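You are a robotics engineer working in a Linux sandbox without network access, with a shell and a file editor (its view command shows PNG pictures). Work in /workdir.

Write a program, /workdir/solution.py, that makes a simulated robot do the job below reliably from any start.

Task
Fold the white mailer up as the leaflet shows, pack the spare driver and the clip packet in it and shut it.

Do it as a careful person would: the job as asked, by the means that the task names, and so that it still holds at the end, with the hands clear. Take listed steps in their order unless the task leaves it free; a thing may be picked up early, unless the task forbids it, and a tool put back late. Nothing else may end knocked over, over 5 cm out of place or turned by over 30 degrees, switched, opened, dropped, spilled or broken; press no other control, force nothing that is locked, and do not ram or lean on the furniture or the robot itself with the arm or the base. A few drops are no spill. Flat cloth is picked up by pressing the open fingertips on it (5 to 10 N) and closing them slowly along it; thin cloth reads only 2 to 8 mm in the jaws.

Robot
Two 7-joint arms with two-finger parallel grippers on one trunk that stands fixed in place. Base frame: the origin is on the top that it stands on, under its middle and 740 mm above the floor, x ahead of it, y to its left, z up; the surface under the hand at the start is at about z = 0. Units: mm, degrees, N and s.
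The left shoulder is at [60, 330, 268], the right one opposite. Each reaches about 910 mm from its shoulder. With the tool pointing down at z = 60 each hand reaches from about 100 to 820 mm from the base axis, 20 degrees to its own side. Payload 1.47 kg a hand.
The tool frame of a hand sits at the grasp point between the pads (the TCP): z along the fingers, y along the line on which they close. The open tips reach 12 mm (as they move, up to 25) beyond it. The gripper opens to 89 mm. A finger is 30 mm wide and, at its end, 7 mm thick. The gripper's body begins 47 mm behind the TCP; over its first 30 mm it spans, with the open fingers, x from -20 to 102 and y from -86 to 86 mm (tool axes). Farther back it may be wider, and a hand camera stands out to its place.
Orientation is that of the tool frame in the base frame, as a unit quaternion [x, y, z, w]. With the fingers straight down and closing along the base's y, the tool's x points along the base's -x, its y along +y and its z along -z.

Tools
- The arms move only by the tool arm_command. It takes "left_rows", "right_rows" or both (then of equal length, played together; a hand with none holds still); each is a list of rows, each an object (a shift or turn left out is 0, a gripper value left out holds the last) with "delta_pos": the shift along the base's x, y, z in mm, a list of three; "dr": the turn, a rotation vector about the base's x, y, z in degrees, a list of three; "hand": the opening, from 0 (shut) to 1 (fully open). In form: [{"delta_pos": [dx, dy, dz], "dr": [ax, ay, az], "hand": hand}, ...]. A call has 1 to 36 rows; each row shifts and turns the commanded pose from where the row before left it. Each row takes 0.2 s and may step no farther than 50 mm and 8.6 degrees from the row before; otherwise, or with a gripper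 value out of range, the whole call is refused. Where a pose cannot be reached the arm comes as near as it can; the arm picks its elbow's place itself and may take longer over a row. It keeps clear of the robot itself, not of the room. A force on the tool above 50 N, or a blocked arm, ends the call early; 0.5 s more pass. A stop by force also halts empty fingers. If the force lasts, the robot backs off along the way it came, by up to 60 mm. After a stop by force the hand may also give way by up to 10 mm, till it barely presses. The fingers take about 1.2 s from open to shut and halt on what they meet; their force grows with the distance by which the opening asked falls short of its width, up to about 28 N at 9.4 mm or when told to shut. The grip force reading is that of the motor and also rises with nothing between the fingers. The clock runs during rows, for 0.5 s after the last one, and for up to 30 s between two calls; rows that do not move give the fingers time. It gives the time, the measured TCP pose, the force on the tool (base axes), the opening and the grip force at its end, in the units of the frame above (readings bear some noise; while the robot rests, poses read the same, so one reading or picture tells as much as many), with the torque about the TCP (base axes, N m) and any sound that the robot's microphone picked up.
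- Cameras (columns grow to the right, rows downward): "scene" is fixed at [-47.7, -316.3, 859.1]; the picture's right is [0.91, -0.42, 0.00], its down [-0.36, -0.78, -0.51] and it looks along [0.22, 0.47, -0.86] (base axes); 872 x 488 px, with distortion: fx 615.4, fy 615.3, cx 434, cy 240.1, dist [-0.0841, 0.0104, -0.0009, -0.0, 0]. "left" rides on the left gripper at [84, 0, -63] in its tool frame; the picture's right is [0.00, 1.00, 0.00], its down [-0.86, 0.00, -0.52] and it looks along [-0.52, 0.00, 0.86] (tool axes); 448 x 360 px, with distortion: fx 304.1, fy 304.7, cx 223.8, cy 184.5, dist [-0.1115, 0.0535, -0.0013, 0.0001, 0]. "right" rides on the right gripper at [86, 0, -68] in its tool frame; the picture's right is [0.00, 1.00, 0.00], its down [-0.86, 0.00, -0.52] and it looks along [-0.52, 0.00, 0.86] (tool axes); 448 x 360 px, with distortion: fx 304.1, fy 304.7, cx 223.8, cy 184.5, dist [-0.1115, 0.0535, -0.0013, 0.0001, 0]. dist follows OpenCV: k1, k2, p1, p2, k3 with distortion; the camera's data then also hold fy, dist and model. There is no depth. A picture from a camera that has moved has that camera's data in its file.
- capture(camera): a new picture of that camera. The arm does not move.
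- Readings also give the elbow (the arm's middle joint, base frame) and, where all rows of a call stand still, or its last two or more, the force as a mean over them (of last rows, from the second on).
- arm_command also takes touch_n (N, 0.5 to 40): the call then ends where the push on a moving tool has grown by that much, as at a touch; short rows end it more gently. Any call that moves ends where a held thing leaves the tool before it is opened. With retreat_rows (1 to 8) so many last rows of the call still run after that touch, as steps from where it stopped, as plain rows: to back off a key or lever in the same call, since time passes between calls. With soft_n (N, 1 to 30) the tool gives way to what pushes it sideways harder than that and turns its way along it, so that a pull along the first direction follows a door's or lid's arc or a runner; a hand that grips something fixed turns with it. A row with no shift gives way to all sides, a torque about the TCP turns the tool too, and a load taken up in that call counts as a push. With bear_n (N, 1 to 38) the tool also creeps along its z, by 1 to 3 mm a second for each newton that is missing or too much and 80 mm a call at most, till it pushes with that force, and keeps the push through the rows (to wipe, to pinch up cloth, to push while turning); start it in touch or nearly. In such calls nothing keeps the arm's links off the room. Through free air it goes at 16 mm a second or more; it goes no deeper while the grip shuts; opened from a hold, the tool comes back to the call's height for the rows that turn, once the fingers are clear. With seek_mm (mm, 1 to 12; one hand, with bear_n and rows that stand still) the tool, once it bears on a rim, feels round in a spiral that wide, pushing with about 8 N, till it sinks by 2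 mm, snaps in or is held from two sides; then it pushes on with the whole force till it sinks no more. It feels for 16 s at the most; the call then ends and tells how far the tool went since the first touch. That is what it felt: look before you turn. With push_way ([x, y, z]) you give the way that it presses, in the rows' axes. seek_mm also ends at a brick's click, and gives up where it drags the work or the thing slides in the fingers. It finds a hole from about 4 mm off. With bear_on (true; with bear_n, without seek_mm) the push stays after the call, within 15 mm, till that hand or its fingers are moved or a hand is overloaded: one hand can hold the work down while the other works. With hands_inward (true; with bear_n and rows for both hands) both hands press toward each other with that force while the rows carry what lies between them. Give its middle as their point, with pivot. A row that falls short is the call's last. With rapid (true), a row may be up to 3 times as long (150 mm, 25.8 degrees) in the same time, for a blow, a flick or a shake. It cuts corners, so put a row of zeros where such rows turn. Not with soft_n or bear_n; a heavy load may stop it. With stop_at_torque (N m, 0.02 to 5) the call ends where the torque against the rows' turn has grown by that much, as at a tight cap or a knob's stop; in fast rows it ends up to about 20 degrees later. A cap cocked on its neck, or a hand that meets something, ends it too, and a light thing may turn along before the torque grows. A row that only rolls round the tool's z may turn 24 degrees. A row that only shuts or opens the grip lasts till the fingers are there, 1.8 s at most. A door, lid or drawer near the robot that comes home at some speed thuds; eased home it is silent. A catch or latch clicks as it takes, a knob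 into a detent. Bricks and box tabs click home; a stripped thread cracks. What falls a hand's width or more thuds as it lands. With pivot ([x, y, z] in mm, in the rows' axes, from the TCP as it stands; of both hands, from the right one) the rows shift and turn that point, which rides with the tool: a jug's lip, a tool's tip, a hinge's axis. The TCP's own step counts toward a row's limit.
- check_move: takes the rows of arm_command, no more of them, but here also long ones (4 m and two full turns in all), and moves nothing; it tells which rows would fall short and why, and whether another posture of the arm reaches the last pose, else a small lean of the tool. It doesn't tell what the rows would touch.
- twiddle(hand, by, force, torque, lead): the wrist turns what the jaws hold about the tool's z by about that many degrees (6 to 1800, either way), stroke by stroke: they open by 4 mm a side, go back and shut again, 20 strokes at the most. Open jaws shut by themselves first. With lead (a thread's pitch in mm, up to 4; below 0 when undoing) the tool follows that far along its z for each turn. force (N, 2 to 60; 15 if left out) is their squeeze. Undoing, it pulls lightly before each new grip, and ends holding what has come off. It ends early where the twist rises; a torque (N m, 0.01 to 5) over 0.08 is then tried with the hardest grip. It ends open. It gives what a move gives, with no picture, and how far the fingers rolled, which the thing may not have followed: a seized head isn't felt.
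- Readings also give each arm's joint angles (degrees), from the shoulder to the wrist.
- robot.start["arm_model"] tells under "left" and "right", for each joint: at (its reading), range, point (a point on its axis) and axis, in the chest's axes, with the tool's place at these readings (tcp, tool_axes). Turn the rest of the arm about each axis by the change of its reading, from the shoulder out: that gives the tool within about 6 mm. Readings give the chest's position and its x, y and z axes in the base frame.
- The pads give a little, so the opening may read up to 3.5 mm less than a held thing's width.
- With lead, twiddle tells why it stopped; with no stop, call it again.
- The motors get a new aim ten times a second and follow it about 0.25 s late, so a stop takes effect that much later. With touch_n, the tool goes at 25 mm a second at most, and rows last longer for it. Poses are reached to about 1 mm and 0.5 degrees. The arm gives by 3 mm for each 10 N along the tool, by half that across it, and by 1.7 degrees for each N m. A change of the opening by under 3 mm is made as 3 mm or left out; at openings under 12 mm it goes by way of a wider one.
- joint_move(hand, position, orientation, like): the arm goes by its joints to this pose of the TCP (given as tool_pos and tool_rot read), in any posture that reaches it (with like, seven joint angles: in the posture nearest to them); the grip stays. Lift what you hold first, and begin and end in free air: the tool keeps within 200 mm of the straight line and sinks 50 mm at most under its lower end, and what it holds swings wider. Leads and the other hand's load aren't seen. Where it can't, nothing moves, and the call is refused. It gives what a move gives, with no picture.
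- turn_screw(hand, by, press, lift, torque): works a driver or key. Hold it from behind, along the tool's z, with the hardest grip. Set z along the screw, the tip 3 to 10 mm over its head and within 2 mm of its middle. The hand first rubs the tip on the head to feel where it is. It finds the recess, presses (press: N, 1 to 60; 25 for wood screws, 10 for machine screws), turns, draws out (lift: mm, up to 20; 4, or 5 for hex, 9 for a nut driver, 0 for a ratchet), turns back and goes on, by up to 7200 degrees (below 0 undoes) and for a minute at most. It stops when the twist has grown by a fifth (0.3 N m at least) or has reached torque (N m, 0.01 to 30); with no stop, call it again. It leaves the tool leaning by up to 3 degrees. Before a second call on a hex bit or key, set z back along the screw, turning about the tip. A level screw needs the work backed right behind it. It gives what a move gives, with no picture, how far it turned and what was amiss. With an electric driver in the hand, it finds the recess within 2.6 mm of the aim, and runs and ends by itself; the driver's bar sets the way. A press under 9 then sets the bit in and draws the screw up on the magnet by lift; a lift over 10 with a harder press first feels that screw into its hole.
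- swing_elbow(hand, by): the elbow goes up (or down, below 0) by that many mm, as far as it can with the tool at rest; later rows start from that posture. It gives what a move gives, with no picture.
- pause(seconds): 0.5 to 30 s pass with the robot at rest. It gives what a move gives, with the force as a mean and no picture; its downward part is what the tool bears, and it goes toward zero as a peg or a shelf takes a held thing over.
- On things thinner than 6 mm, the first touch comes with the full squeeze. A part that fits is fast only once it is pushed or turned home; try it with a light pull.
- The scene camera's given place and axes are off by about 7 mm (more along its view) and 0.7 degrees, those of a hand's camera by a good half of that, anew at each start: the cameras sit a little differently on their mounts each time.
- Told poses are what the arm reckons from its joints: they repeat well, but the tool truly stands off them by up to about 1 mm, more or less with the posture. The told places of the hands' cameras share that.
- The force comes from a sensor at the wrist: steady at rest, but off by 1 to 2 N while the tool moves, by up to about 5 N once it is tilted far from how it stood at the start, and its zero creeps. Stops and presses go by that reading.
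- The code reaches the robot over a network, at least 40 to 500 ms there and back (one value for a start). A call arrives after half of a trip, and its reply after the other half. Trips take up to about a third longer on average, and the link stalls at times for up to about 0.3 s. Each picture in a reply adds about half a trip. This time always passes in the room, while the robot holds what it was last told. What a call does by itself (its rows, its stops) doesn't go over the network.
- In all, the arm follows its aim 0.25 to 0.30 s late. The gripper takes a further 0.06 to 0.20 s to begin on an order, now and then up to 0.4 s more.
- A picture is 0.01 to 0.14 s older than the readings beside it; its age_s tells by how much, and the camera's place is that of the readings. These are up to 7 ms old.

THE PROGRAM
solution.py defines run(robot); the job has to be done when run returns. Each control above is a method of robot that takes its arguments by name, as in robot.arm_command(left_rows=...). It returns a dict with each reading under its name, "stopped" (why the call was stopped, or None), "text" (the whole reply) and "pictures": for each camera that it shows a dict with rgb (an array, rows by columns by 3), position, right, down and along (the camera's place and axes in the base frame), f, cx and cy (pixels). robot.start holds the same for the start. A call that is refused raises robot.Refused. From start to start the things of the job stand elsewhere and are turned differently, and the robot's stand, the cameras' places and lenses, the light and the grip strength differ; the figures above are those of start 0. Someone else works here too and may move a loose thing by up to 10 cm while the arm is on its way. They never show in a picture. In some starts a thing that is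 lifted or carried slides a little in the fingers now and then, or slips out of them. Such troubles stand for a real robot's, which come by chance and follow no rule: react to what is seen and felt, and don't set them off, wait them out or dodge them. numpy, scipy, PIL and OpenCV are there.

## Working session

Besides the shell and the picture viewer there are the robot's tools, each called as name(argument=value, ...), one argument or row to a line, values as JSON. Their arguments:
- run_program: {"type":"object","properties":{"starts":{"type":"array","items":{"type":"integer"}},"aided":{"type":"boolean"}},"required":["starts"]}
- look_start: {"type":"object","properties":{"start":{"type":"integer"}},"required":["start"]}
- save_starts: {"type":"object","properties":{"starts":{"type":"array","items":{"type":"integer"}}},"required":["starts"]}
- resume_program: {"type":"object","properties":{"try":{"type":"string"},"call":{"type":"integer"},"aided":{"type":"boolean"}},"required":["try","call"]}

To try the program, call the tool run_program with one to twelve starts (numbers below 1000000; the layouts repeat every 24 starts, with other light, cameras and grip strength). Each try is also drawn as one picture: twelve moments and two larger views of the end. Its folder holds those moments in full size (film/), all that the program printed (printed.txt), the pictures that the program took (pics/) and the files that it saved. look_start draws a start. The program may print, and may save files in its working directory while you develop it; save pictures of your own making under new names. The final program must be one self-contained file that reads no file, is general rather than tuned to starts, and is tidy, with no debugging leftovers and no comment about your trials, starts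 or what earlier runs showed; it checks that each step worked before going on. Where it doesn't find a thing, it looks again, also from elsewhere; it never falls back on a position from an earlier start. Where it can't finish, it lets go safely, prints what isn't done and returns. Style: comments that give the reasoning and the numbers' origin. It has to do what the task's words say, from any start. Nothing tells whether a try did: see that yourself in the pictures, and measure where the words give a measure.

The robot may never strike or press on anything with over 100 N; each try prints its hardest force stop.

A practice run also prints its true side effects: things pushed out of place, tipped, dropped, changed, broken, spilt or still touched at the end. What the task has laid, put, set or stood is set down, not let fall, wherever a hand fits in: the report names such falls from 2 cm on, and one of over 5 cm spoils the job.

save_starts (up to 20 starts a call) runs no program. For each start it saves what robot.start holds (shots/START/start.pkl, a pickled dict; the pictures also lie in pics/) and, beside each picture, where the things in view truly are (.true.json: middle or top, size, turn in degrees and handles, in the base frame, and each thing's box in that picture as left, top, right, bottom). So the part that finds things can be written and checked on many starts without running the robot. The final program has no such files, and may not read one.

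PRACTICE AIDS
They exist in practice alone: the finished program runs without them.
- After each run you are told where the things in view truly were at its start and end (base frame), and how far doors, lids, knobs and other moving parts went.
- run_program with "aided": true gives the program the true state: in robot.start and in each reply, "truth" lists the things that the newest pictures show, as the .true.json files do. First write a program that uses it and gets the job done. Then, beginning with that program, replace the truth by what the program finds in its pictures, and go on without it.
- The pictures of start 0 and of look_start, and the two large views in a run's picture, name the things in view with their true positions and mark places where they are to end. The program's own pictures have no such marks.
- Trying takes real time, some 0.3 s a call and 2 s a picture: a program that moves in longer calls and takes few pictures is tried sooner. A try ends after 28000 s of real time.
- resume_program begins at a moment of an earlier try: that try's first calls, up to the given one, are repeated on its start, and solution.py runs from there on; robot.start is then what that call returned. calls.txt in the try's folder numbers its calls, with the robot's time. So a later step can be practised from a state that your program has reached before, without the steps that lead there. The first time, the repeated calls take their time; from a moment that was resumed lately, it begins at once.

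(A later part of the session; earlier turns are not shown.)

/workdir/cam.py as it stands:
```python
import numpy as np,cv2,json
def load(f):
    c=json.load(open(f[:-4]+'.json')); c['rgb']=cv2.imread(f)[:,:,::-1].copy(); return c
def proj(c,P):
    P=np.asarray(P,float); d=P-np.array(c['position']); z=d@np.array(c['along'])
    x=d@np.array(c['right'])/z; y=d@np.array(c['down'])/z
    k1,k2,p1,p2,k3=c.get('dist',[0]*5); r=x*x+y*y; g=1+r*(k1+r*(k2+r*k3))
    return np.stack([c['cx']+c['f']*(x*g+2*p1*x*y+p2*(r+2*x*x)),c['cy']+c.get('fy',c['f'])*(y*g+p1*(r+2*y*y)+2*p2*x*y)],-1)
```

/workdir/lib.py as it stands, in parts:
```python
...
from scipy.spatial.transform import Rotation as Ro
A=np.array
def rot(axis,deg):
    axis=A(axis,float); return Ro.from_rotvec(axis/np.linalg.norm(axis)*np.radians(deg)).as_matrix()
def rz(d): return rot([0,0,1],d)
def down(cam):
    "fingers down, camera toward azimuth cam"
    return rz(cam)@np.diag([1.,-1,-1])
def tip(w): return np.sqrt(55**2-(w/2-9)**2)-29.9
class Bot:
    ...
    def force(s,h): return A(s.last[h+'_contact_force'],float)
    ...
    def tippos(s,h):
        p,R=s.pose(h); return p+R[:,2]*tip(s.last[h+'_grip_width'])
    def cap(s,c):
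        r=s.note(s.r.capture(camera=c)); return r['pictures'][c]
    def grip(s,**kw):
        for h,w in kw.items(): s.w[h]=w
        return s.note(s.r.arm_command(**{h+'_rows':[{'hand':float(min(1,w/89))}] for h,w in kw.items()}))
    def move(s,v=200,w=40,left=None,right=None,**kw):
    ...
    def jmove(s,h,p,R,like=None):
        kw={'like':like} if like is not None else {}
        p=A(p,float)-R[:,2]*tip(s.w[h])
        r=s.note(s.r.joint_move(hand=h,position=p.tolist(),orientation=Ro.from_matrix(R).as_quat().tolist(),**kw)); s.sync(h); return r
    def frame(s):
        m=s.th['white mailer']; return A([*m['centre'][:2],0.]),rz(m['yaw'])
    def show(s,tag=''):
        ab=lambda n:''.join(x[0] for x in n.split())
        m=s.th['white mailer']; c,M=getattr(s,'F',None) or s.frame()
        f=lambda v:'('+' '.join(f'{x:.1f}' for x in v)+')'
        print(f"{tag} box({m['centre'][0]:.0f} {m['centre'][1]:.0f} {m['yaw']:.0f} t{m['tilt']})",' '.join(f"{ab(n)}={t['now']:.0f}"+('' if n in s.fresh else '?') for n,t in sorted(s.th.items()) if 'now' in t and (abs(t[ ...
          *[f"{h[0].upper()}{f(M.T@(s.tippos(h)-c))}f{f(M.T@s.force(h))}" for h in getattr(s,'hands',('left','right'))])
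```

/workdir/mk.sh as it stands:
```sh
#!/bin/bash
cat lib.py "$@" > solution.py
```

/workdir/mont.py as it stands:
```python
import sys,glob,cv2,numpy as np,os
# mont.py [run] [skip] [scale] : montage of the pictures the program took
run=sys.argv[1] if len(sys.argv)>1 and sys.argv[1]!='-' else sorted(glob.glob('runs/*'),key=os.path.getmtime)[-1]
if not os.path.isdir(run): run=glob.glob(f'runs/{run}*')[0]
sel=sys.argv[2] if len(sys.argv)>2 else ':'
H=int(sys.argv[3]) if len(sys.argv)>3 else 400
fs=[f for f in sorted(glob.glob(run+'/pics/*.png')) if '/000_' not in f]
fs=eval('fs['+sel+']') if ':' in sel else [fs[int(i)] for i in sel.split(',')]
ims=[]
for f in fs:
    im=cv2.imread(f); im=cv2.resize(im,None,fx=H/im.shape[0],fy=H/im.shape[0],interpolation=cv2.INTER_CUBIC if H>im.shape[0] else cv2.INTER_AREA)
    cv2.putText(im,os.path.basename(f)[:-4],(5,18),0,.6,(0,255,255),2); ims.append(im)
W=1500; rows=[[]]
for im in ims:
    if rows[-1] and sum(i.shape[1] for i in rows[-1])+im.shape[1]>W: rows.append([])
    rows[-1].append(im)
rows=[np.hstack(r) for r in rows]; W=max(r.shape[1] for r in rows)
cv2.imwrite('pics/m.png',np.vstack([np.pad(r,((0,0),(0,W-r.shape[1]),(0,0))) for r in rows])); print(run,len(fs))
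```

```bash
cd /workdir
python3 - <<'E'
s=open('lib.py').read()
s+='''
SH={'left':A([60,330.]),'right':A([60,-330.])}
wrap=lambda a:(a+180)%360-180
az=lambda v:np.degrees(np.arctan2(v[1],v[0]))
def lean(toward,deg):
    "turn that leans the hand's body toward azimuth"
    return rot(rz(toward)@[0,1,0],deg)
def split(R):
    "R -> lean rotvec, camera azimuth"
    z=-R[:,2]; ax=np.cross([0,0,1],z); s=np.linalg.norm(ax)
    rv=ax/s*np.arctan2(s,z[2]) if s>1e-9 else np.zeros(3)
    return rv,az(Ro.from_rotvec(-rv).apply(R[:,0]))
def route(b,h,p,R,high=150):
    p=A(p,float); R0=b.cmd[h][1]; p0=b.cmd[h][0]+R0[:,2]*tip(b.w[h])
    (l0,c0),(l1,c1)=split(R0),split(R)
    d0,d1=p0[:2]-SH[h],p[:2]-SH[h]; a0,a1=az(d0),az(d1); r0,r1=np.linalg.norm(d0),np.linalg.norm(d1)
    s0,s1=wrap(c0-a0),wrap(c1-a1); z0,z1=max(high,p0[2]),max(high,p[2])
    way=[(A([*p0[:2],z0]),R0)]
    n=int(max(abs(a1-a0)/20,abs(s1-s0+a1-a0)/60))+1
    for t in np.arange(1,n+1)/n:
        a=a0+(a1-a0)*t; r=r0+(r1-r0)*t
        way.append((A([*(SH[h]+r*rz(a)[:2,0]),z0+(z1-z0)*t]),Ro.from_rotvec(l0+(l1-l0)*t).as_matrix()@down(a+s0+(s1-s0)*t)))
    return way+[(p,R)]
def go(b,h,p,R,high=150): return b.move(v=200,**{h:route(b,h,p,R,high)})
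def J(b): print('   J',b.last['left_joint angles'],b.last['left_elbow'],b.last['right_joint angles'],b.last['right_elbow'])
'''
open('lib.py','w').write(s)
E
cat > e2.py <<'E'
def run(robot):
    b=Bot(robot); t0=time.time()
    it=b.th['clip packet']; p=A(it['centre']); R=down(it['yaw']+180)
    go(b,'right',[330,-60,300],R,300); go(b,'right',[*p[:2],18],R); b.grip(right=35); b.w['right']=42
    go(b,'right',[270,-450,5.5],down(0),20); b.grip(right=65); go(b,'right',[300,-250,200],down(0)); b.grip(left=45,right=0)
    go(b,'left',[330,300,250],down(0),250); J(b)
    b.jmove('left',[330,300,250],down(0),[6,-30,0,140,0,70,0]); b.jmove('right',[300,-250,200],down(0),[18,-30,0,140,0,70,0]); J(b)
    c,M=b.F=b.frame(); P=lambda *q:c+M@A(q,float)
    RH=M@lean(-30,25)@down(60)
    RL=M@lean(90,5)@down(180)
    go(b,'right',P(0,130,15),RH); b.move(right=[(P(0,130,3),RH)],v=40); b.show('hold')
    go(b,'left',P(-20,268-22.5,15),RL); J(b)
    # inner corner of the outer finger
    def B(y,z,R=RL): return (P(-20,y,z)-M@lean(90,5)@[0,22.5,0],R)
    b.move(left=[B(268,0)],v=40); b.show('down')
    b.move(left=[B(260,0.4)],v=20); b.show('edge')
    L=260-206.7
    for a0,a1 in[(0,10),(10,30),(30,50),(50,70)]:
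        b.move(left=[B(206.7+L*np.cos(np.radians(a))+np.sin(np.radians(a)),.4+(L-1)*np.sin(np.radians(a))) for a in range(a0+5,a1+1,5)],v=40); b.show(a1)
    b.move(left=[B(216,40),B(209,28)],v=40); b.show('up')
    b.cap('scene'); print(time.time()-t0)
E
./mk.sh e2.py
```

```text
(no output)
```

run_program(
  starts=[24],
  aided=true,
)

```text
start 24: the program ran to its end; ended at 45 s after 21 calls; force stops 0; side effects: spares box lid is still touched; picture: runs/013_start24/film.png
truly, at the start (base frame, mm): white mailer middle [70.0, 152.0, 2.0], turned -85.0 degrees; spare driver middle [203.0, 370.0, 11.0], turned -82.0 degrees; clip packet middle [217.0, -117.0, 9.0], turned -59.0 degrees; leaflet middle [486.0, 128.0, 133.0], turned -81.0 degrees; white mailer tuck flap middle [304.0, 173.0, 2.0], turned to -0.0 degrees (shut 90.0, open 0.0); white mailer right lid wing middle [237.0, 72.0, 2.0], turned to 0.0 degrees (shut 90.0, open 0.0); white mailer lid middle [229.0, 167.0, 2.0], turned to -0.0 degrees (shut 90.0, open 0.0)
truly, at the end (base frame, mm): white mailer middle [65.0, 151.0, 2.0], turned -84.0 degrees; spare driver middle [203.0, 370.0, 11.0], turned -82.0 degrees; white mailer lid middle [224.0, 167.0, 2.0], turned to 0.0 degrees (shut 90.0, open 0.0); white mailer back wall middle [146.0, 159.0, 2.0], turned to -0.0 degrees (shut 90.0, open 0.0); white mailer tuck flap middle [299.0, 174.0, 5.0], turned to 6.4 degrees (shut 90.0, open 0.0); white mailer right lid wing middle [233.0, 72.0, 2.0], turned to 0.1 degrees (shut 90.0, open 0.0); white mailer left lid wing middle [214.0, 261.0, 2.0], turned to 0.1 degrees (shut 90.0, open 0.0); white mailer right back ear middle [154.0, 58.0, 2.0], turned to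 0.1 degrees (shut 90.0, open 0.0); white mailer left back ear middle [134.0, 260.0, 2.0], turned to 0.1 degrees (shut 90.0, open 0.0); white mailer right outer wall middle [76.0, 37.0, 2.0], turned to 0.0 degrees (shut 90.0, open 0.0); white mailer left outer wall middle [54.0, 266.0, 2.0], turned to 0.0 degrees (shut 90.0, open 0.0); white mailer right wall top middle [80.0, 2.0, 2.0], turned to -0.0 degrees (shut 90.0, open 0.0); white mailer front wall middle [-15.0, 144.0, 2.0], turned to 0.0 degrees (shut 90.0, open 0.0); white mailer right inner wall middle [83.0, -32.0, 2.0], turned to -0.0 degrees (shut 90.0, open 0.0); leaflet middle [486.0, 128.0, 133.0], turned -81.0 degrees; white mailer left front ear middle [-23.0, 245.0, 2.0], turned to 0.0 degrees (shut 90.0, open 0.0)
truly, parts that move: white mailer tuck flap turns from 90 (shut) to 0 (open) degrees: -0 at the start, -0 to 13.4 on the way, 6.4 at the end; white mailer right lid wing turns from 90 (shut) to 0 (open) degrees: 0 at the start, 0 to 0.1 on the way, 0.1 at the end; white mailer lid turns from 90 (shut) to 0 (open) degrees: -0 at the start, -0 to 4.8 on the way, 0 at the end; white mailer right back ear turns from 90 (shut) to 0 (open) degrees: 0 at the start, 0 to 0.1 on the way, 0.1 at the end; white mailer right inner wall turns from 90 (shut) to 0 (open) degrees: -0 at the start, -0 to -0 on the way, -0 at the end; white mailer right wall top turns from 90 (shut) to 0 (open) degrees: -0 at the start, -0 to -0 on the way, -0 at the end; white mailer right outer wall turns from 90 (shut) to 0 (open) degrees: -0 at the start, -0 to -0 on the way, 0 at the end; white mailer back wall turns from 90 (shut) to 0 (open) degrees: -0 at the start, -0 to -0 on the way, -0 at the end
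   J [-20.3, -45.1, 19.8, 144.3, 14.0, 79.4, -8.8] [-95.9, 253.9, 510.0] [-8.2, -49.2, 22.0, 154.8, 17.4, 72.9, 1.3] [-124.9, -284.0, 496.1]
   J [4.6, -41.8, 1.3, 144.7, 1.0, 77.0, 5.4] [-96.1, 341.2, 521.9] [9.5, -45.8, 7.4, 154.7, 5.6, 71.0, 12.7] [-113.0, -352.0, 510.0]
hold box(70 152 -85 t0)  L(-124.4 272.0 250.4)f(0.0 0.2 -0.2) R(-0.1 130.3 4.5)f(0.8 -0.8 3.8)
   J [-16.7, -10.2, 46.9, 161.3, 20.0, 31.7, 107.1] [54.8, 289.1, 563.0] [35.2, 26.4, 32.9, 131.2, -87.8, 13.0, 172.2] [182.2, -208.9, 511.0]
down box(70 152 -85 t0)  L(-20.1 245.2 2.4)f(-0.4 -0.5 2.7) R(-0.2 130.3 4.5)f(0.6 -0.7 3.7)
edge box(68 152 -85 t0)  L(-20.4 238.7 2.4)f(-0.3 3.5 1.1) R(-0.4 130.0 4.5)f(0.2 -1.0 3.5)
10 box(67 152 -84 t0) l=1 tf=4 L(-20.5 237.5 10.8)f(-0.5 3.5 -1.1) R(-0.1 129.3 4.6)f(0.3 -1.6 4.4)
30 box(66 151 -84 t0) l=5 tf=13 L(-20.4 232.8 28.5)f(-1.3 6.2 -1.5) R(-0.4 128.2 5.6)f(1.3 -3.3 7.3)
50 box(65 151 -84 t0) tf=6 L(-20.6 217.8 41.8)f(0.2 0.3 -0.3) R(0.0 129.7 4.3)f(0.3 -1.5 4.1)
70 box(65 151 -84 t0) tf=6 L(-20.5 202.7 50.5)f(0.0 0.4 -0.1) R(0.0 129.7 4.3)f(0.3 -1.6 3.9)
up box(65 151 -84 t0) tf=6 L(-20.6 186.3 30.4)f(-0.5 1.1 1.9) R(0.1 129.7 4.1)f(0.4 -1.6 3.8)
97.73335123062134
```

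```bash
cd /workdir; sed -n 10,16p runs/013_start24/calls.txt | tr '\n' ';'
python3 - <<'E'
s=open('lib.py').read()
s=s.replace('''print(f"{tag} box(''','''print(f"{tag} [{s.last['time']:.0f}/{time.time()-T0:.0f}] box(''').replace("A=np.array\n","A=np.array; T0=time.time()\n")
s=s.replace("(abs(t['now'])>.5)","(abs(t['now'])>1.6)")
s+='''
cs=lambda a:A([np.cos(np.radians(a)),np.sin(np.radians(a))])
def press(b,h,p,R,f):
    p=A(p,float)
    for i in range(6):
        b.move(v=40,**{h:[(p,R)]}); g=b.force(h)[2]
        if g>f-2: return
        p=p-[0,0,min(3.5,(f-g)/2.8)]
def lift_path(L,end=50):
    "(u,z) of the finger's leading corner"
    e=L-2.5
    w=[(L+5,0)]*2+[(e,.3)]*3+[(e-.5,7),(e-1.5,14),(L+3,14),(L+3,.5),(L+3,.5),(e-2,.5),(e-2,.5)]
    e-=1.5
    return w+[(e*cs(a)[0]+cs(a)[1],e*cs(a)[1]-6) for a in range(15,end+1,7)]
'''
open('lib.py','w').write(s)
E
cat > e2.py <<'E'
def run(robot):
    b=Bot(robot); b.w={'left':45,'right':0}
    c,M=b.F=b.frame(); P=lambda *q:c+M@A(q,float)
    RH=M@lean(-20,25)@down(90)
    RL=M@lean(90,5)@down(180)
    go(b,'right',P(15,148,15),RH); press(b,'right',P(15,148,3),RH,13); b.show('hold')
    go(b,'left',P(-10,268-22.5,15),RL); J(b)
    def B(u,z,R=RL): return (P(-10,206.7+u,z)-M@lean(90,5)@[0,22.5,0],R)
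    w=lift_path(56)
    b.move(left=[B(*q) for q in w[:5]],v=40); b.show('edge')
    b.move(left=[B(*q) for q in w[5:12]],v=40); b.show('again')
    b.move(left=[B(*q) for q in w[12:14]],v=40); b.show('22')
    b.move(left=[B(*q) for q in w[14:]],v=40); b.show('50')
    b.move(left=[B(20,32),B(8,28)],v=40); b.show('up')
    c,M=b.F=b.frame(); R=M@down(180)
    b.move(left=[(P(-10,206.7+1.5-22.5,28),R)],v=40); b.show('up')
    b.move(left=[(P(-10,206.7+3,28),M@lean(90,8)@down(180))],v=40);
    b.grip(left=0); b.show('pinch'); print(b.last['left_grip_width'])
    b.move(right=[(P(60,148,60),None),(P(150,160,120),None)]); b.cap('scene')
    # carry
    q=M.T@(b.tippos('left')-c); Rq=M.T@b.cmd['left'][1]
    c,M=b.F=A([140,0,0.]),rz(-90)
    b.move(right=[(P(250,100,120),None)])
    b.move(left=[(P(*q)+[0,0,1],M@Rq)],v=100); b.show('carried')
    RH=M@lean(0,25)@down(90)
    go(b,'right',P(135,30,15),RH,100); press(b,'right',P(135,30,3),RH,13); b.show('hold'); J(b)
    def C(a,t):
        "chain at a, flap at t (absolute)"
        y,z=A([49,1.5])+157.7*cs(a)+27*cs(t); return (P(q[0],y,z),M@lean(90,90-t)@down(180))
    for a0,a1 in [(0,10),(10,30),(30,60),(60,90)]:
        b.move(left=[C(a,82+a*8/90) for a in range(a0+10,a1+1,10)],v=100); b.show(a1)
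    for t in [75,60,45]:
        b.move(left=[C(90,t)]); b.show(t)
E
./mk.sh e2.py
```

```text
10 26.4 s joint_move;11 30.9 s arm_command;12 31.9 s arm_command;13 35.9 s arm_command;14 36.9 s arm_command;15 38.1 s arm_command;16 39.0 s arm_command;
```

resume_program(
  try="013_start24",
  call=10,
  aided=true,
)

```text
start 24: the program ran to its end; ended at 73 s after 31 calls; force stops 1, the hardest at 50 N; side effects: none; picture: runs/014_start24/film.png
truly, at the start (base frame, mm): white mailer middle [70.0, 152.0, 2.0], turned -85.0 degrees; spare driver middle [203.0, 370.0, 11.0], turned -82.0 degrees; clip packet middle [217.0, -117.0, 9.0], turned -59.0 degrees; leaflet middle [486.0, 128.0, 133.0], turned -81.0 degrees; white mailer tuck flap middle [304.0, 173.0, 2.0], turned to -0.0 degrees (shut 90.0, open 0.0); white mailer right lid wing middle [237.0, 72.0, 2.0], turned to 0.0 degrees (shut 90.0, open 0.0); white mailer lid middle [229.0, 167.0, 2.0], turned to -0.0 degrees (shut 90.0, open 0.0)
truly, at the end (base frame, mm): white mailer middle [39.0, 144.0, 2.0], turned -84.0 degrees; spare driver middle [203.0, 370.0, 11.0], turned -82.0 degrees; white mailer inside top [43.0, 145.0, 3.0], turned -84.0 degrees; white mailer right lid wing middle [207.0, 66.0, 2.0], turned to 1.0 degrees (shut 90.0, open 0.0); white mailer right back ear middle [128.0, 51.0, 2.0], turned to 0.3 degrees (shut 90.0, open 0.0); white mailer right inner wall middle [58.0, -39.0, 2.0], turned to -0.0 degrees (shut 90.0, open 0.0); white mailer lid middle [198.0, 160.0, 2.0], turned to 0.0 degrees (shut 90.0, open 0.0); white mailer tuck flap middle [271.0, 168.0, 10.0], turned to 18.5 degrees (shut 90.0, open 0.0); white mailer right wall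 top middle [54.0, -5.0, 2.0], turned to -0.0 degrees (shut 90.0, open 0.0); white mailer right outer wall middle [51.0, 30.0, 2.0], turned to 0.0 degrees (shut 90.0, open 0.0); white mailer back wall middle [120.0, 152.0, 2.0], turned to -0.0 degrees (shut 90.0, open 0.0); leaflet middle [486.0, 128.0, 133.0], turned -81.0 degrees; white mailer left lid wing middle [188.0, 255.0, 2.0], turned to 0.9 degrees (shut 90.0, open 0.0); white mailer left back ear middle [108.0, 253.0, 2.0], turned to 0.2 degrees (shut 90.0, open 0.0); white mailer front wall middle [-40.0, 136.0, 2.0], turned to 0.0 degrees (shut 90.0, open 0.0); white mailer left outer wall middle [28.0, 259.0, 2.0], turned to 0.0 degrees (shut 90.0, open 0.0)
truly, parts that move: white mailer tuck flap turns from 90 (shut) to 0 (open) degrees: -0 at the start, -0 to 40.1 on the way, 18.5 at the end; white mailer right lid wing turns from 90 (shut) to 0 (open) degrees: 0 at the start, 0 to 1 on the way, 1 at the end; white mailer lid turns from 90 (shut) to 0 (open) degrees: -0 at the start, -0 to 0.4 on the way, 0 at the end; white mailer right back ear turns from 90 (shut) to 0 (open) degrees: 0 at the start, 0 to 0.3 on the way, 0.3 at the end; white mailer right inner wall turns from 90 (shut) to 0 (open) degrees: -0 at the start, -0 to -0 on the way, -0 at the end; white mailer right wall top turns from 90 (shut) to 0 (open) degrees: -0 at the start, -0 to -0 on the way, -0 at the end; white mailer right outer wall turns from 90 (shut) to 0 (open) degrees: -0 at the start, -0 to -0 on the way, 0 at the end; white mailer back wall turns from 90 (shut) to 0 (open) degrees: -0 at the start, -0.1 to -0 on the way, -0 at the end
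proached as far as the arm can: row 1 (row 1: joint 2, 4 at its end (1 is at the shoulder); short by 5.0 mm and 0.0 degrees)', 'stops so far: 1, the hardest at 50 N']
   ! ['right hand out of reach, approached as far as the arm can: row 1 (row 1: joint 2, 4 at its end (1 is at the shoulder); short by 5.0 mm and 0.0 degrees)', 'stops so far: 1, the hardest at 50 N']
   ! ['right hand out of reach, approached as far as the arm can: row 1 (row 1: joint 2, 4 at its end (1 is at the shoulder); short by 5.0 mm and 0.0 degrees)', 'stops so far: 1, the hardest at 50 N']
   ! ['right hand out of reach, approached as far as the arm can: row 1 (row 1: joint 2, 4 at its end (1 is at the shoulder); short by 5.0 mm and 0.0 degrees)', 'stops so far: 1, the hardest at 50 N']
   ! ['right hand out of reach, approached as far as the arm can: row 1 (row 1: joint 2, 4 at its end (1 is at the shoulder); short by 5.0 mm and 0.0 degrees)', 'stops so far: 1, the hardest at 50 N']
   ! ['right hand out of reach, approached as far as the arm can: row 1 (row 1: joint 2, 4 at its end (1 is at the shoulder); short by 5.0 mm and 0.0 degrees)', 'stops so far: 1, the hardest at 50 N']
hold [64/113] box(39 144 -84 t0) tf=18 L(-9.9 211.4 27.8)f(0.0 0.3 -0.1) R(152.7 72.1 107.0)f(-0.3 0.1 -0.4)
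   J [2.8, 19.2, 42.6, 130.4, -11.8, 41.6, 144.0] [191.1, 288.0, 532.2] [75.2, -115.6, -73.1, 180.9, -69.6, 91.0, 72.0] [39.0, -605.1, 154.9]
   ! ['stops so far: 1, the hardest at 50 N']
10 [65/116] box(39 144 -84 t0) tf=18 L(-10.0 208.7 55.5)f(0.1 0.4 -0.2) R(152.8 72.2 107.0)f(-0.3 0.0 -0.2)
   ! ['stops so far: 1, the hardest at 50 N']
30 [67/118] box(39 144 -84 t0) tf=18 L(-9.2 188.7 106.9)f(-0.1 0.4 0.0) R(152.8 72.2 107.1)f(-0.3 0.0 -0.4)
   ! ['stops so far: 1, the hardest at 50 N']
60 [68/121] box(39 144 -84 t0) tf=18 L(-9.9 130.0 164.6)f(-0.1 0.2 -0.2) R(152.8 72.2 107.0)f(-0.3 0.0 -0.3)
   ! ['stops so far: 1, the hardest at 50 N']
90 [70/123] box(39 144 -84 t0) tf=18 L(-10.1 49.1 185.5)f(-0.3 0.6 -0.1) R(152.8 72.2 107.0)f(-0.3 0.1 -0.3)
   ! ['stops so far: 1, the hardest at 50 N']
75 [71/125] box(39 144 -84 t0) tf=18 L(-9.4 57.2 185.0)f(0.3 0.4 -0.5) R(152.9 72.3 107.0)f(-0.2 0.0 -0.3)
   ! ['stops so far: 1, the hardest at 50 N']
60 [72/127] box(39 144 -84 t0) tf=18 L(-9.7 63.3 182.2)f(0.5 0.8 -1.0) R(152.8 72.2 107.0)f(-0.3 0.1 -0.4)
   ! ['stops so far: 1, the hardest at 50 N']
45 [73/128] box(39 144 -84 t0) tf=18 L(-9.5 68.5 177.4)f(0.6 1.0 -1.2) R(152.8 72.2 107.0)f(-0.3 0.1 -0.4)
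```

```bash
cd /workdir; head -18 runs/014_start24/printed.txt | grep -v "\['stops" | cut -c1-230; python3 mont.py - -1: 500
```

```text
hold [33/57] box(70 152 -85 t0)  L(-124.3 271.9 250.5)f(-0.1 0.2 -0.1) R(14.2 148.0 5.0)f(2.8 -0.6 12.0)
   J [-16.6, -9.1, 47.9, 160.4, 19.2, 31.4, 108.8] [60.0, 288.8, 563.2] [65.3, 21.4, -2.5, 139.8, -44.3, -8.6, 103.5] [127.1, -188.9, 521.7]
edge [39/67] box(70 152 -85 t0)  L(-9.6 240.7 2.6)f(1.2 4.1 0.7) R(14.0 148.0 5.0)f(2.6 -0.7 11.9)
again [41/71] box(69 152 -84 t0)  L(-9.9 239.7 2.9)f(-0.8 6.0 0.2) R(13.6 147.6 5.0)f(2.4 -1.0 12.1)
22 [42/74] box(68 152 -84 t0) tf=13 L(-10.3 236.4 16.1)f(-1.2 7.4 -1.4) R(13.2 146.5 5.0)f(2.1 -2.5 12.4)
50 [44/77] box(67 153 -85 t0) tf=39 L(-9.4 224.1 38.0)f(-2.1 10.0 3.5) R(13.1 145.7 5.0)f(2.2 -3.2 12.5)
   ! off left [11.2 -2.   8.6]
up [46/82] box(51 149 -85 t0) tf=40 L(-6.9 204.3 39.0)f(-3.0 19.0 14.2) R(12.3 142.6 4.9)f(1.7 -7.1 13.1)
up [47/86] box(40 144 -84 t0) tf=18 L(-6.4 205.6 42.6)f(-0.4 -0.3 -0.3) R(12.5 152.3 6.7)f(0.0 0.0 0.3)
pinch [50/90] box(40 144 -84 t0) tf=18 L(-10.1 210.6 27.1)f(0.1 0.2 -0.2) R(12.4 151.8 6.2)f(-0.9 0.4 2.1)
0.0
   ! off right [-15.9  -1.2   6.5]
   ! ['right hand out of reach, approached as far as the arm can: row 5 (row 5: joint 2, 4 at its end (1 is at the shoulder); short by 10.0 mm and 0.0 degrees)', 'stops so far: 1, the hardest at 50 N']
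carried [58/104] box(39 144 -84 t0) tf=18 L(-9.5 211.6 27.9)f(0.0 0.3 0.0) R(164.6 80.7 127.9)f(-0.3 -0.1 -0.2)
runs/014_start24 1
```

View /workdir/pics/m.png

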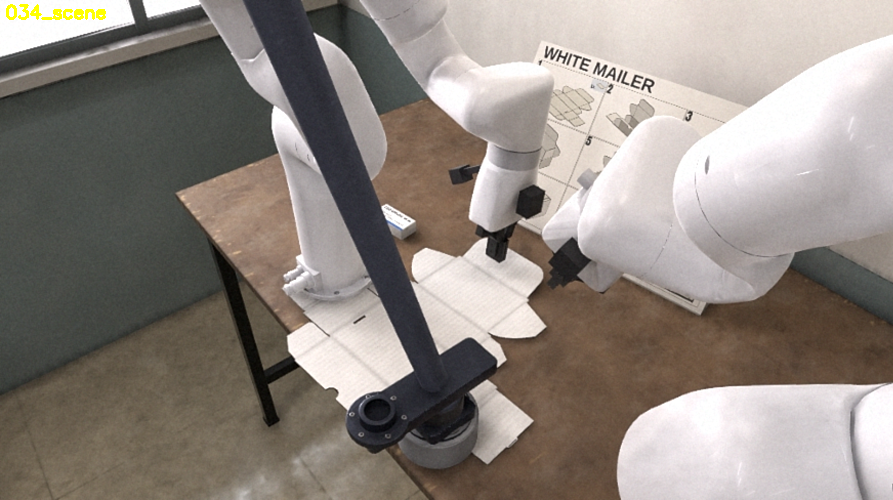

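```bash
cd /workdir; cat > e3.py <<'E'
def run(robot):
    b=Bot(robot)
    b.grip(right=0)
    R=lean(-90,90)@down(-90)
    b.move(right=[([330,-100,300],down(90)),([300,-50,200],down(0)),([300,-30,150],lean(-90,45)@down(-45)),([300,40,135],R)])
    RL=down(90)@rot([0,1,0],31)
    def look(q):
        b.move(left=[(A(q)-RL@[84,0,-63]+RL[:,2]*12,RL)])
    b.move(left=[([400,200,300],down(-90)),([350,200,300],down(0))])
    look([300,20,330])
    def shot():
        b.cap('left'); print(b.last['right_tool_pos'],b.last['right_tool_rot'],b.last['right_grip_width'])
    shot(); b.grip(right=45); shot(); b.grip(right=0)
    b.move(right=[([300,40,135],lean(-90,90)@down(0))]); shot()
    look([300,0,480]); shot()
E
./mk.sh e3.py
```

```text
(no output)
```

run_program(
  starts=[16,40],
)

```text
start 16: the program ran to its end; ended at 31 s after 13 calls; force stops 0; side effects: none; picture: runs/015_start16/film.png
truly, at the start (base frame, mm): white mailer middle [177.0, -19.0, 2.0], turned -71.0 degrees; spare driver middle [233.0, 309.0, 11.0], turned 16.0 degrees; white mailer inside top [181.0, -18.0, 3.0], turned -71.0 degrees; clip packet middle [277.0, -317.0, 9.0], turned -105.0 degrees; leaflet middle [545.0, -7.0, 133.0], turned -90.0 degrees; white mailer tuck flap middle [398.0, 59.0, 2.0], turned to -0.0 degrees (shut 90.0, open 0.0); white mailer left lid wing middle [295.0, 123.0, 2.0], turned to 0.0 degrees (shut 90.0, open 0.0); white mailer right lid wing middle [358.0, -56.0, 2.0], turned to 0.0 degrees (shut 90.0, open 0.0); white mailer lid middle [327.0, 34.0, 2.0], turned to -0.0 degrees (shut 90.0, open 0.0); white mailer left back ear middle [218.0, 103.0, 2.0], turned to 0.0 degrees (shut 90.0, open 0.0); white mailer back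 wall middle [253.0, 8.0, 2.0], turned to -0.0 degrees (shut 90.0, open 0.0); white mailer right front ear middle [136.0, -141.0, 2.0], turned to -0.0 degrees (shut 90.0, open 0.0); white mailer left outer wall middle [138.0, 89.0, 2.0], turned to -0.0 degrees (shut 90.0, open 0.0); white mailer left inner wall middle [116.0, 154.0, 2.0], turned to -0.0 degrees (shut 90.0, open 0.0)
truly, at the end (base frame, mm): white mailer middle [177.0, -19.0, 2.0], turned -71.0 degrees; spare driver middle [233.0, 309.0, 11.0], turned 16.0 degrees; white mailer inside top [181.0, -18.0, 3.0], turned -71.0 degrees; clip packet middle [277.0, -317.0, 9.0], turned -105.0 degrees; white mailer lid middle [327.0, 34.0, 2.0], turned to -0.0 degrees (shut 90.0, open 0.0); white mailer back wall middle [253.0, 8.0, 2.0], turned to -0.0 degrees (shut 90.0, open 0.0); white mailer right lid wing middle [358.0, -56.0, 2.0], turned to 0.0 degrees (shut 90.0, open 0.0); white mailer right back ear middle [285.0, -89.0, 2.0], turned to 0.0 degrees (shut 90.0, open 0.0); white mailer tuck flap middle [398.0, 59.0, 2.0], turned to -0.0 degrees (shut 90.0, open 0.0); white mailer left lid wing middle [295.0, 123.0, 2.0], turned to 0.0 degrees (shut 90.0, open 0.0); white mailer left back ear middle [218.0, 103.0, 2.0], turned to 0.0 degrees (shut 90.0, open 0.0); white mailer right outer wall middle [215.0, -128.0, 2.0], turned to -0.0 degrees (shut 90.0, open 0.0); white mailer left outer wall middle [138.0, 89.0, 2.0], turned to -0.0 degrees (shut 90.0, open 0.0); white mailer right wall top middle [227.0, -161.0, 2.0], turned to -0.0 degrees (shut 90.0, open 0.0); white mailer left wall top middle [127.0, 122.0, 2.0], turned to -0.0 degrees (shut 90.0, open 0.0); leaflet middle [545.0, -7.0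, 133.0], turned -90.0 degrees
truly, parts that move: white mailer tuck flap turns from 90 (shut) to 0 (open) degrees: -0 at the start, -0 to -0 on the way, -0 at the end; white mailer left lid wing turns from 90 (shut) to 0 (open) degrees: 0 at the start, 0 to 0 on the way, 0 at the end; white mailer right lid wing turns from 90 (shut) to 0 (open) degrees: 0 at the start, 0 to 0 on the way, 0 at the end; white mailer lid turns from 90 (shut) to 0 (open) degrees: -0 at the start, -0 to -0 on the way, -0 at the end; white mailer left back ear turns from 90 (shut) to 0 (open) degrees: 0 at the start, 0 to 0 on the way, 0 at the end; white mailer back wall turns from 90 (shut) to 0 (open) degrees: -0 at the start, -0 to -0 on the way, -0 at the end; white mailer right front ear turns from 90 (shut) to 0 (open) degrees: -0 at the start, -0 to -0 on the way, -0 at the end; white mailer left outer wall turns from 90 (shut) to 0 (open) degrees: -0 at the start, -0 to -0 on the way, -0 at the end
   ! ['left hand out of reach, approached as far as the arm can: row 11 (row 11: the arm would meet the other arm; short by 16.0 mm and 6.0 degrees)']
[300.7, 16.6, 135.1] [0.501, -0.5, -0.5, -0.499] 0.0
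[300.6, 16.6, 135.0] [0.501, -0.5, -0.5, -0.499] 44.8
[300.6, 16.0, 134.4] [0.708, 0.001, 0.0, -0.706] 0.0
   ! ['left hand out of reach, approached as far as the arm can: row 4 (row 4: the arm would meet the other arm; short by 6.0 mm and 1.0 degrees)']
[300.6, 16.2, 134.6] [0.707, 0.001, -0.001, -0.707] 0.0

start 40: the program ran to its end; ended at 31 s after 13 calls; force stops 0; side effects: none; picture: runs/015_start40/film.png
truly, at the start (base frame, mm): white mailer middle [177.0, -19.0, 2.0], turned -71.0 degrees; spare driver middle [233.0, 309.0, 11.0], turned 16.0 degrees; white mailer inside top [181.0, -18.0, 3.0], turned -71.0 degrees; clip packet middle [277.0, -317.0, 9.0], turned -105.0 degrees; leaflet middle [545.0, -7.0, 133.0], turned -90.0 degrees; white mailer tuck flap middle [398.0, 59.0, 2.0], turned to -0.0 degrees (shut 90.0, open 0.0); white mailer left lid wing middle [295.0, 123.0, 2.0], turned to 0.0 degrees (shut 90.0, open 0.0); white mailer lid middle [327.0, 34.0, 2.0], turned to -0.0 degrees (shut 90.0, open 0.0); white mailer left back ear middle [218.0, 103.0, 2.0], turned to 0.0 degrees (shut 90.0, open 0.0); white mailer back wall middle [253.0, 8.0, 2.0], turned to -0.0 degrees (shut 90.0, open 0.0); white mailer right inner wall middle [238.0, -193.0, 2.0], turned to -0.0 degrees (shut 90.0, open 0.0); white mailer right back ear middle [285.0, -89.0, 2.0], turned to 0.0 degrees (shut 90.0, open 0.0); white mailer right lid wing middle [358.0, -56.0, 2.0], turned to 0.0 degrees (shut 90.0, open 0.0); white mailer right wall top middle [227.0, -161.0, 2.0], turned to -0.0 degrees (shut 90.0, open 0.0); white mailer right outer wall middle [215.0, -128.0, 2.0], turned to -0.0 degrees (shut 90.0, open 0.0); white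 mailer left outer wall middle [138.0, 89.0, 2.0], turned to -0.0 degrees (shut 90.0, open 0.0)
truly, at the end (base frame, mm): white mailer middle [177.0, -19.0, 2.0], turned -71.0 degrees; spare driver middle [233.0, 309.0, 11.0], turned 16.0 degrees; white mailer inside top [181.0, -18.0, 3.0], turned -71.0 degrees; clip packet middle [277.0, -317.0, 9.0], turned -105.0 degrees; white mailer lid middle [327.0, 34.0, 2.0], turned to -0.0 degrees (shut 90.0, open 0.0); white mailer back wall middle [253.0, 8.0, 2.0], turned to -0.0 degrees (shut 90.0, open 0.0); white mailer right lid wing middle [358.0, -56.0, 2.0], turned to 0.0 degrees (shut 90.0, open 0.0); white mailer right back ear middle [285.0, -89.0, 2.0], turned to 0.0 degrees (shut 90.0, open 0.0); white mailer tuck flap middle [398.0, 59.0, 2.0], turned to -0.0 degrees (shut 90.0, open 0.0); white mailer left lid wing middle [295.0, 123.0, 2.0], turned to 0.0 degrees (shut 90.0, open 0.0); white mailer left back ear middle [218.0, 103.0, 2.0], turned to 0.0 degrees (shut 90.0, open 0.0); white mailer right outer wall middle [215.0, -128.0, 2.0], turned to -0.0 degrees (shut 90.0, open 0.0); white mailer left outer wall middle [138.0, 89.0, 2.0], turned to -0.0 degrees (shut 90.0, open 0.0); white mailer right wall top middle [227.0, -161.0, 2.0], turned to -0.0 degrees (shut 90.0, open 0.0); leaflet middle [545.0, -7.0, 133.0], turned -90.0 degrees; white mailer left wall top middle [127.0, 122.0, 2.0], turned to -0.0 degrees (shut 90.0, open 0.0)
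truly, parts that move: white mailer tuck flap turns from 90 (shut) to 0 (open) degrees: -0 at the start, -0 to -0 on the way, -0 at the end; white mailer left lid wing turns from 90 (shut) to 0 (open) degrees: 0 at the start, 0 to 0 on the way, 0 at the end; white mailer lid turns from 90 (shut) to 0 (open) degrees: -0 at the start, -0 to -0 on the way, -0 at the end; white mailer left back ear turns from 90 (shut) to 0 (open) degrees: 0 at the start, 0 to 0 on the way, 0 at the end; white mailer back wall turns from 90 (shut) to 0 (open) degrees: -0 at the start, -0 to -0 on the way, -0 at the end; white mailer right inner wall turns from 90 (shut) to 0 (open) degrees: -0 at the start, -0 to -0 on the way, -0 at the end; white mailer right back ear turns from 90 (shut) to 0 (open) degrees: 0 at the start, 0 to 0 on the way, 0 at the end; white mailer right lid wing turns from 90 (shut) to 0 (open) degrees: 0 at the start, 0 to 0 on the way, 0 at the end
   ! ['left hand out of reach, approached as far as the arm can: row 12 (row 12: the arm would meet the other arm; short by 9.0 mm and 3.0 degrees)']
[300.6, 16.2, 134.8] [-0.501, 0.499, 0.501, 0.499] 0.0
[300.6, 16.4, 134.9] [-0.5, 0.5, 0.499, 0.5] 44.8
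[300.5, 15.9, 134.7] [0.708, 0.002, 0.001, -0.706] 0.0
   ! ['left hand out of reach, approached as far as the arm can: row 1 (row 1: the arm would meet the other arm; short by 37.0 mm and 1.0 degrees)']
[300.4, 16.0, 134.7] [0.708, 0.001, 0.0, -0.706] 0.0
```

```bash
cd /workdir; ls -l --time-style=full-iso runs/01[56]*/pics/*left.png | cut -c30-
```

```text
87 1970-01-01 00:00:00.000000000 +0000 runs/015_start16/pics/000_left.png
85 1970-01-01 00:00:00.000000000 +0000 runs/015_start16/pics/008_left.png
76 1970-01-01 00:00:00.000000000 +0000 runs/015_start16/pics/011_left.png
82 1970-01-01 00:00:00.000000000 +0000 runs/015_start16/pics/015_left.png
47 1970-01-01 00:00:00.000000000 +0000 runs/015_start16/pics/017_left.png
59 1970-01-01 00:00:00.000000000 +0000 runs/015_start40/pics/000_left.png
53 1970-01-01 00:00:00.000000000 +0000 runs/015_start40/pics/008_left.png
71 1970-01-01 00:00:00.000000000 +0000 runs/015_start40/pics/011_left.png
63 1970-01-01 00:00:00.000000000 +0000 runs/015_start40/pics/015_left.png
19 1970-01-01 00:00:00.000000000 +0000 runs/015_start40/pics/017_left.png
```

```bash
cd /workdir; cat > rect.py <<'E'
from cam import *
S=4;out=[]
for f,z,(x0,x1) in [('008',135+10,(-70,70)),('011',135+10,(0,90)),('015',135,(-50,110))]:
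    c=load(f'runs/015_start16/pics/{f}_left.png')
    X,Y=np.meshgrid(np.arange(x0,x1,1/S),np.arange(-10,190,1/S))
    uv=proj(c,np.stack([X+300.6,41-Y,0*X+z],-1)).astype(np.float32)
    im=cv2.remap(c['rgb'][:,:,::-1],uv[...,0],uv[...,1],cv2.INTER_CUBIC); im=(255*(im/255.)**.55).astype(np.uint8)
    o=im.copy()
    for x in range(x0,x1,10): cv2.line(o,((x-x0)*S,0),((x-x0)*S,2000),(255,0,0)); cv2.putText(im,str(x),((x-x0)*S,12),0,.4,(0,0,255))
    for y in range(-10,190,10): cv2.line(o,(0,(y+10)*S),(2000,(y+10)*S),(255,0,0)); cv2.putText(im,str(y),(0,(y+10)*S),0,.4,(0,0,255))
    out.append(cv2.addWeighted(im,.8,o,.2,0))
cv2.imwrite('pics/r.png',np.hstack(out))
E
python3 rect.py
```

```text
(no output)
```

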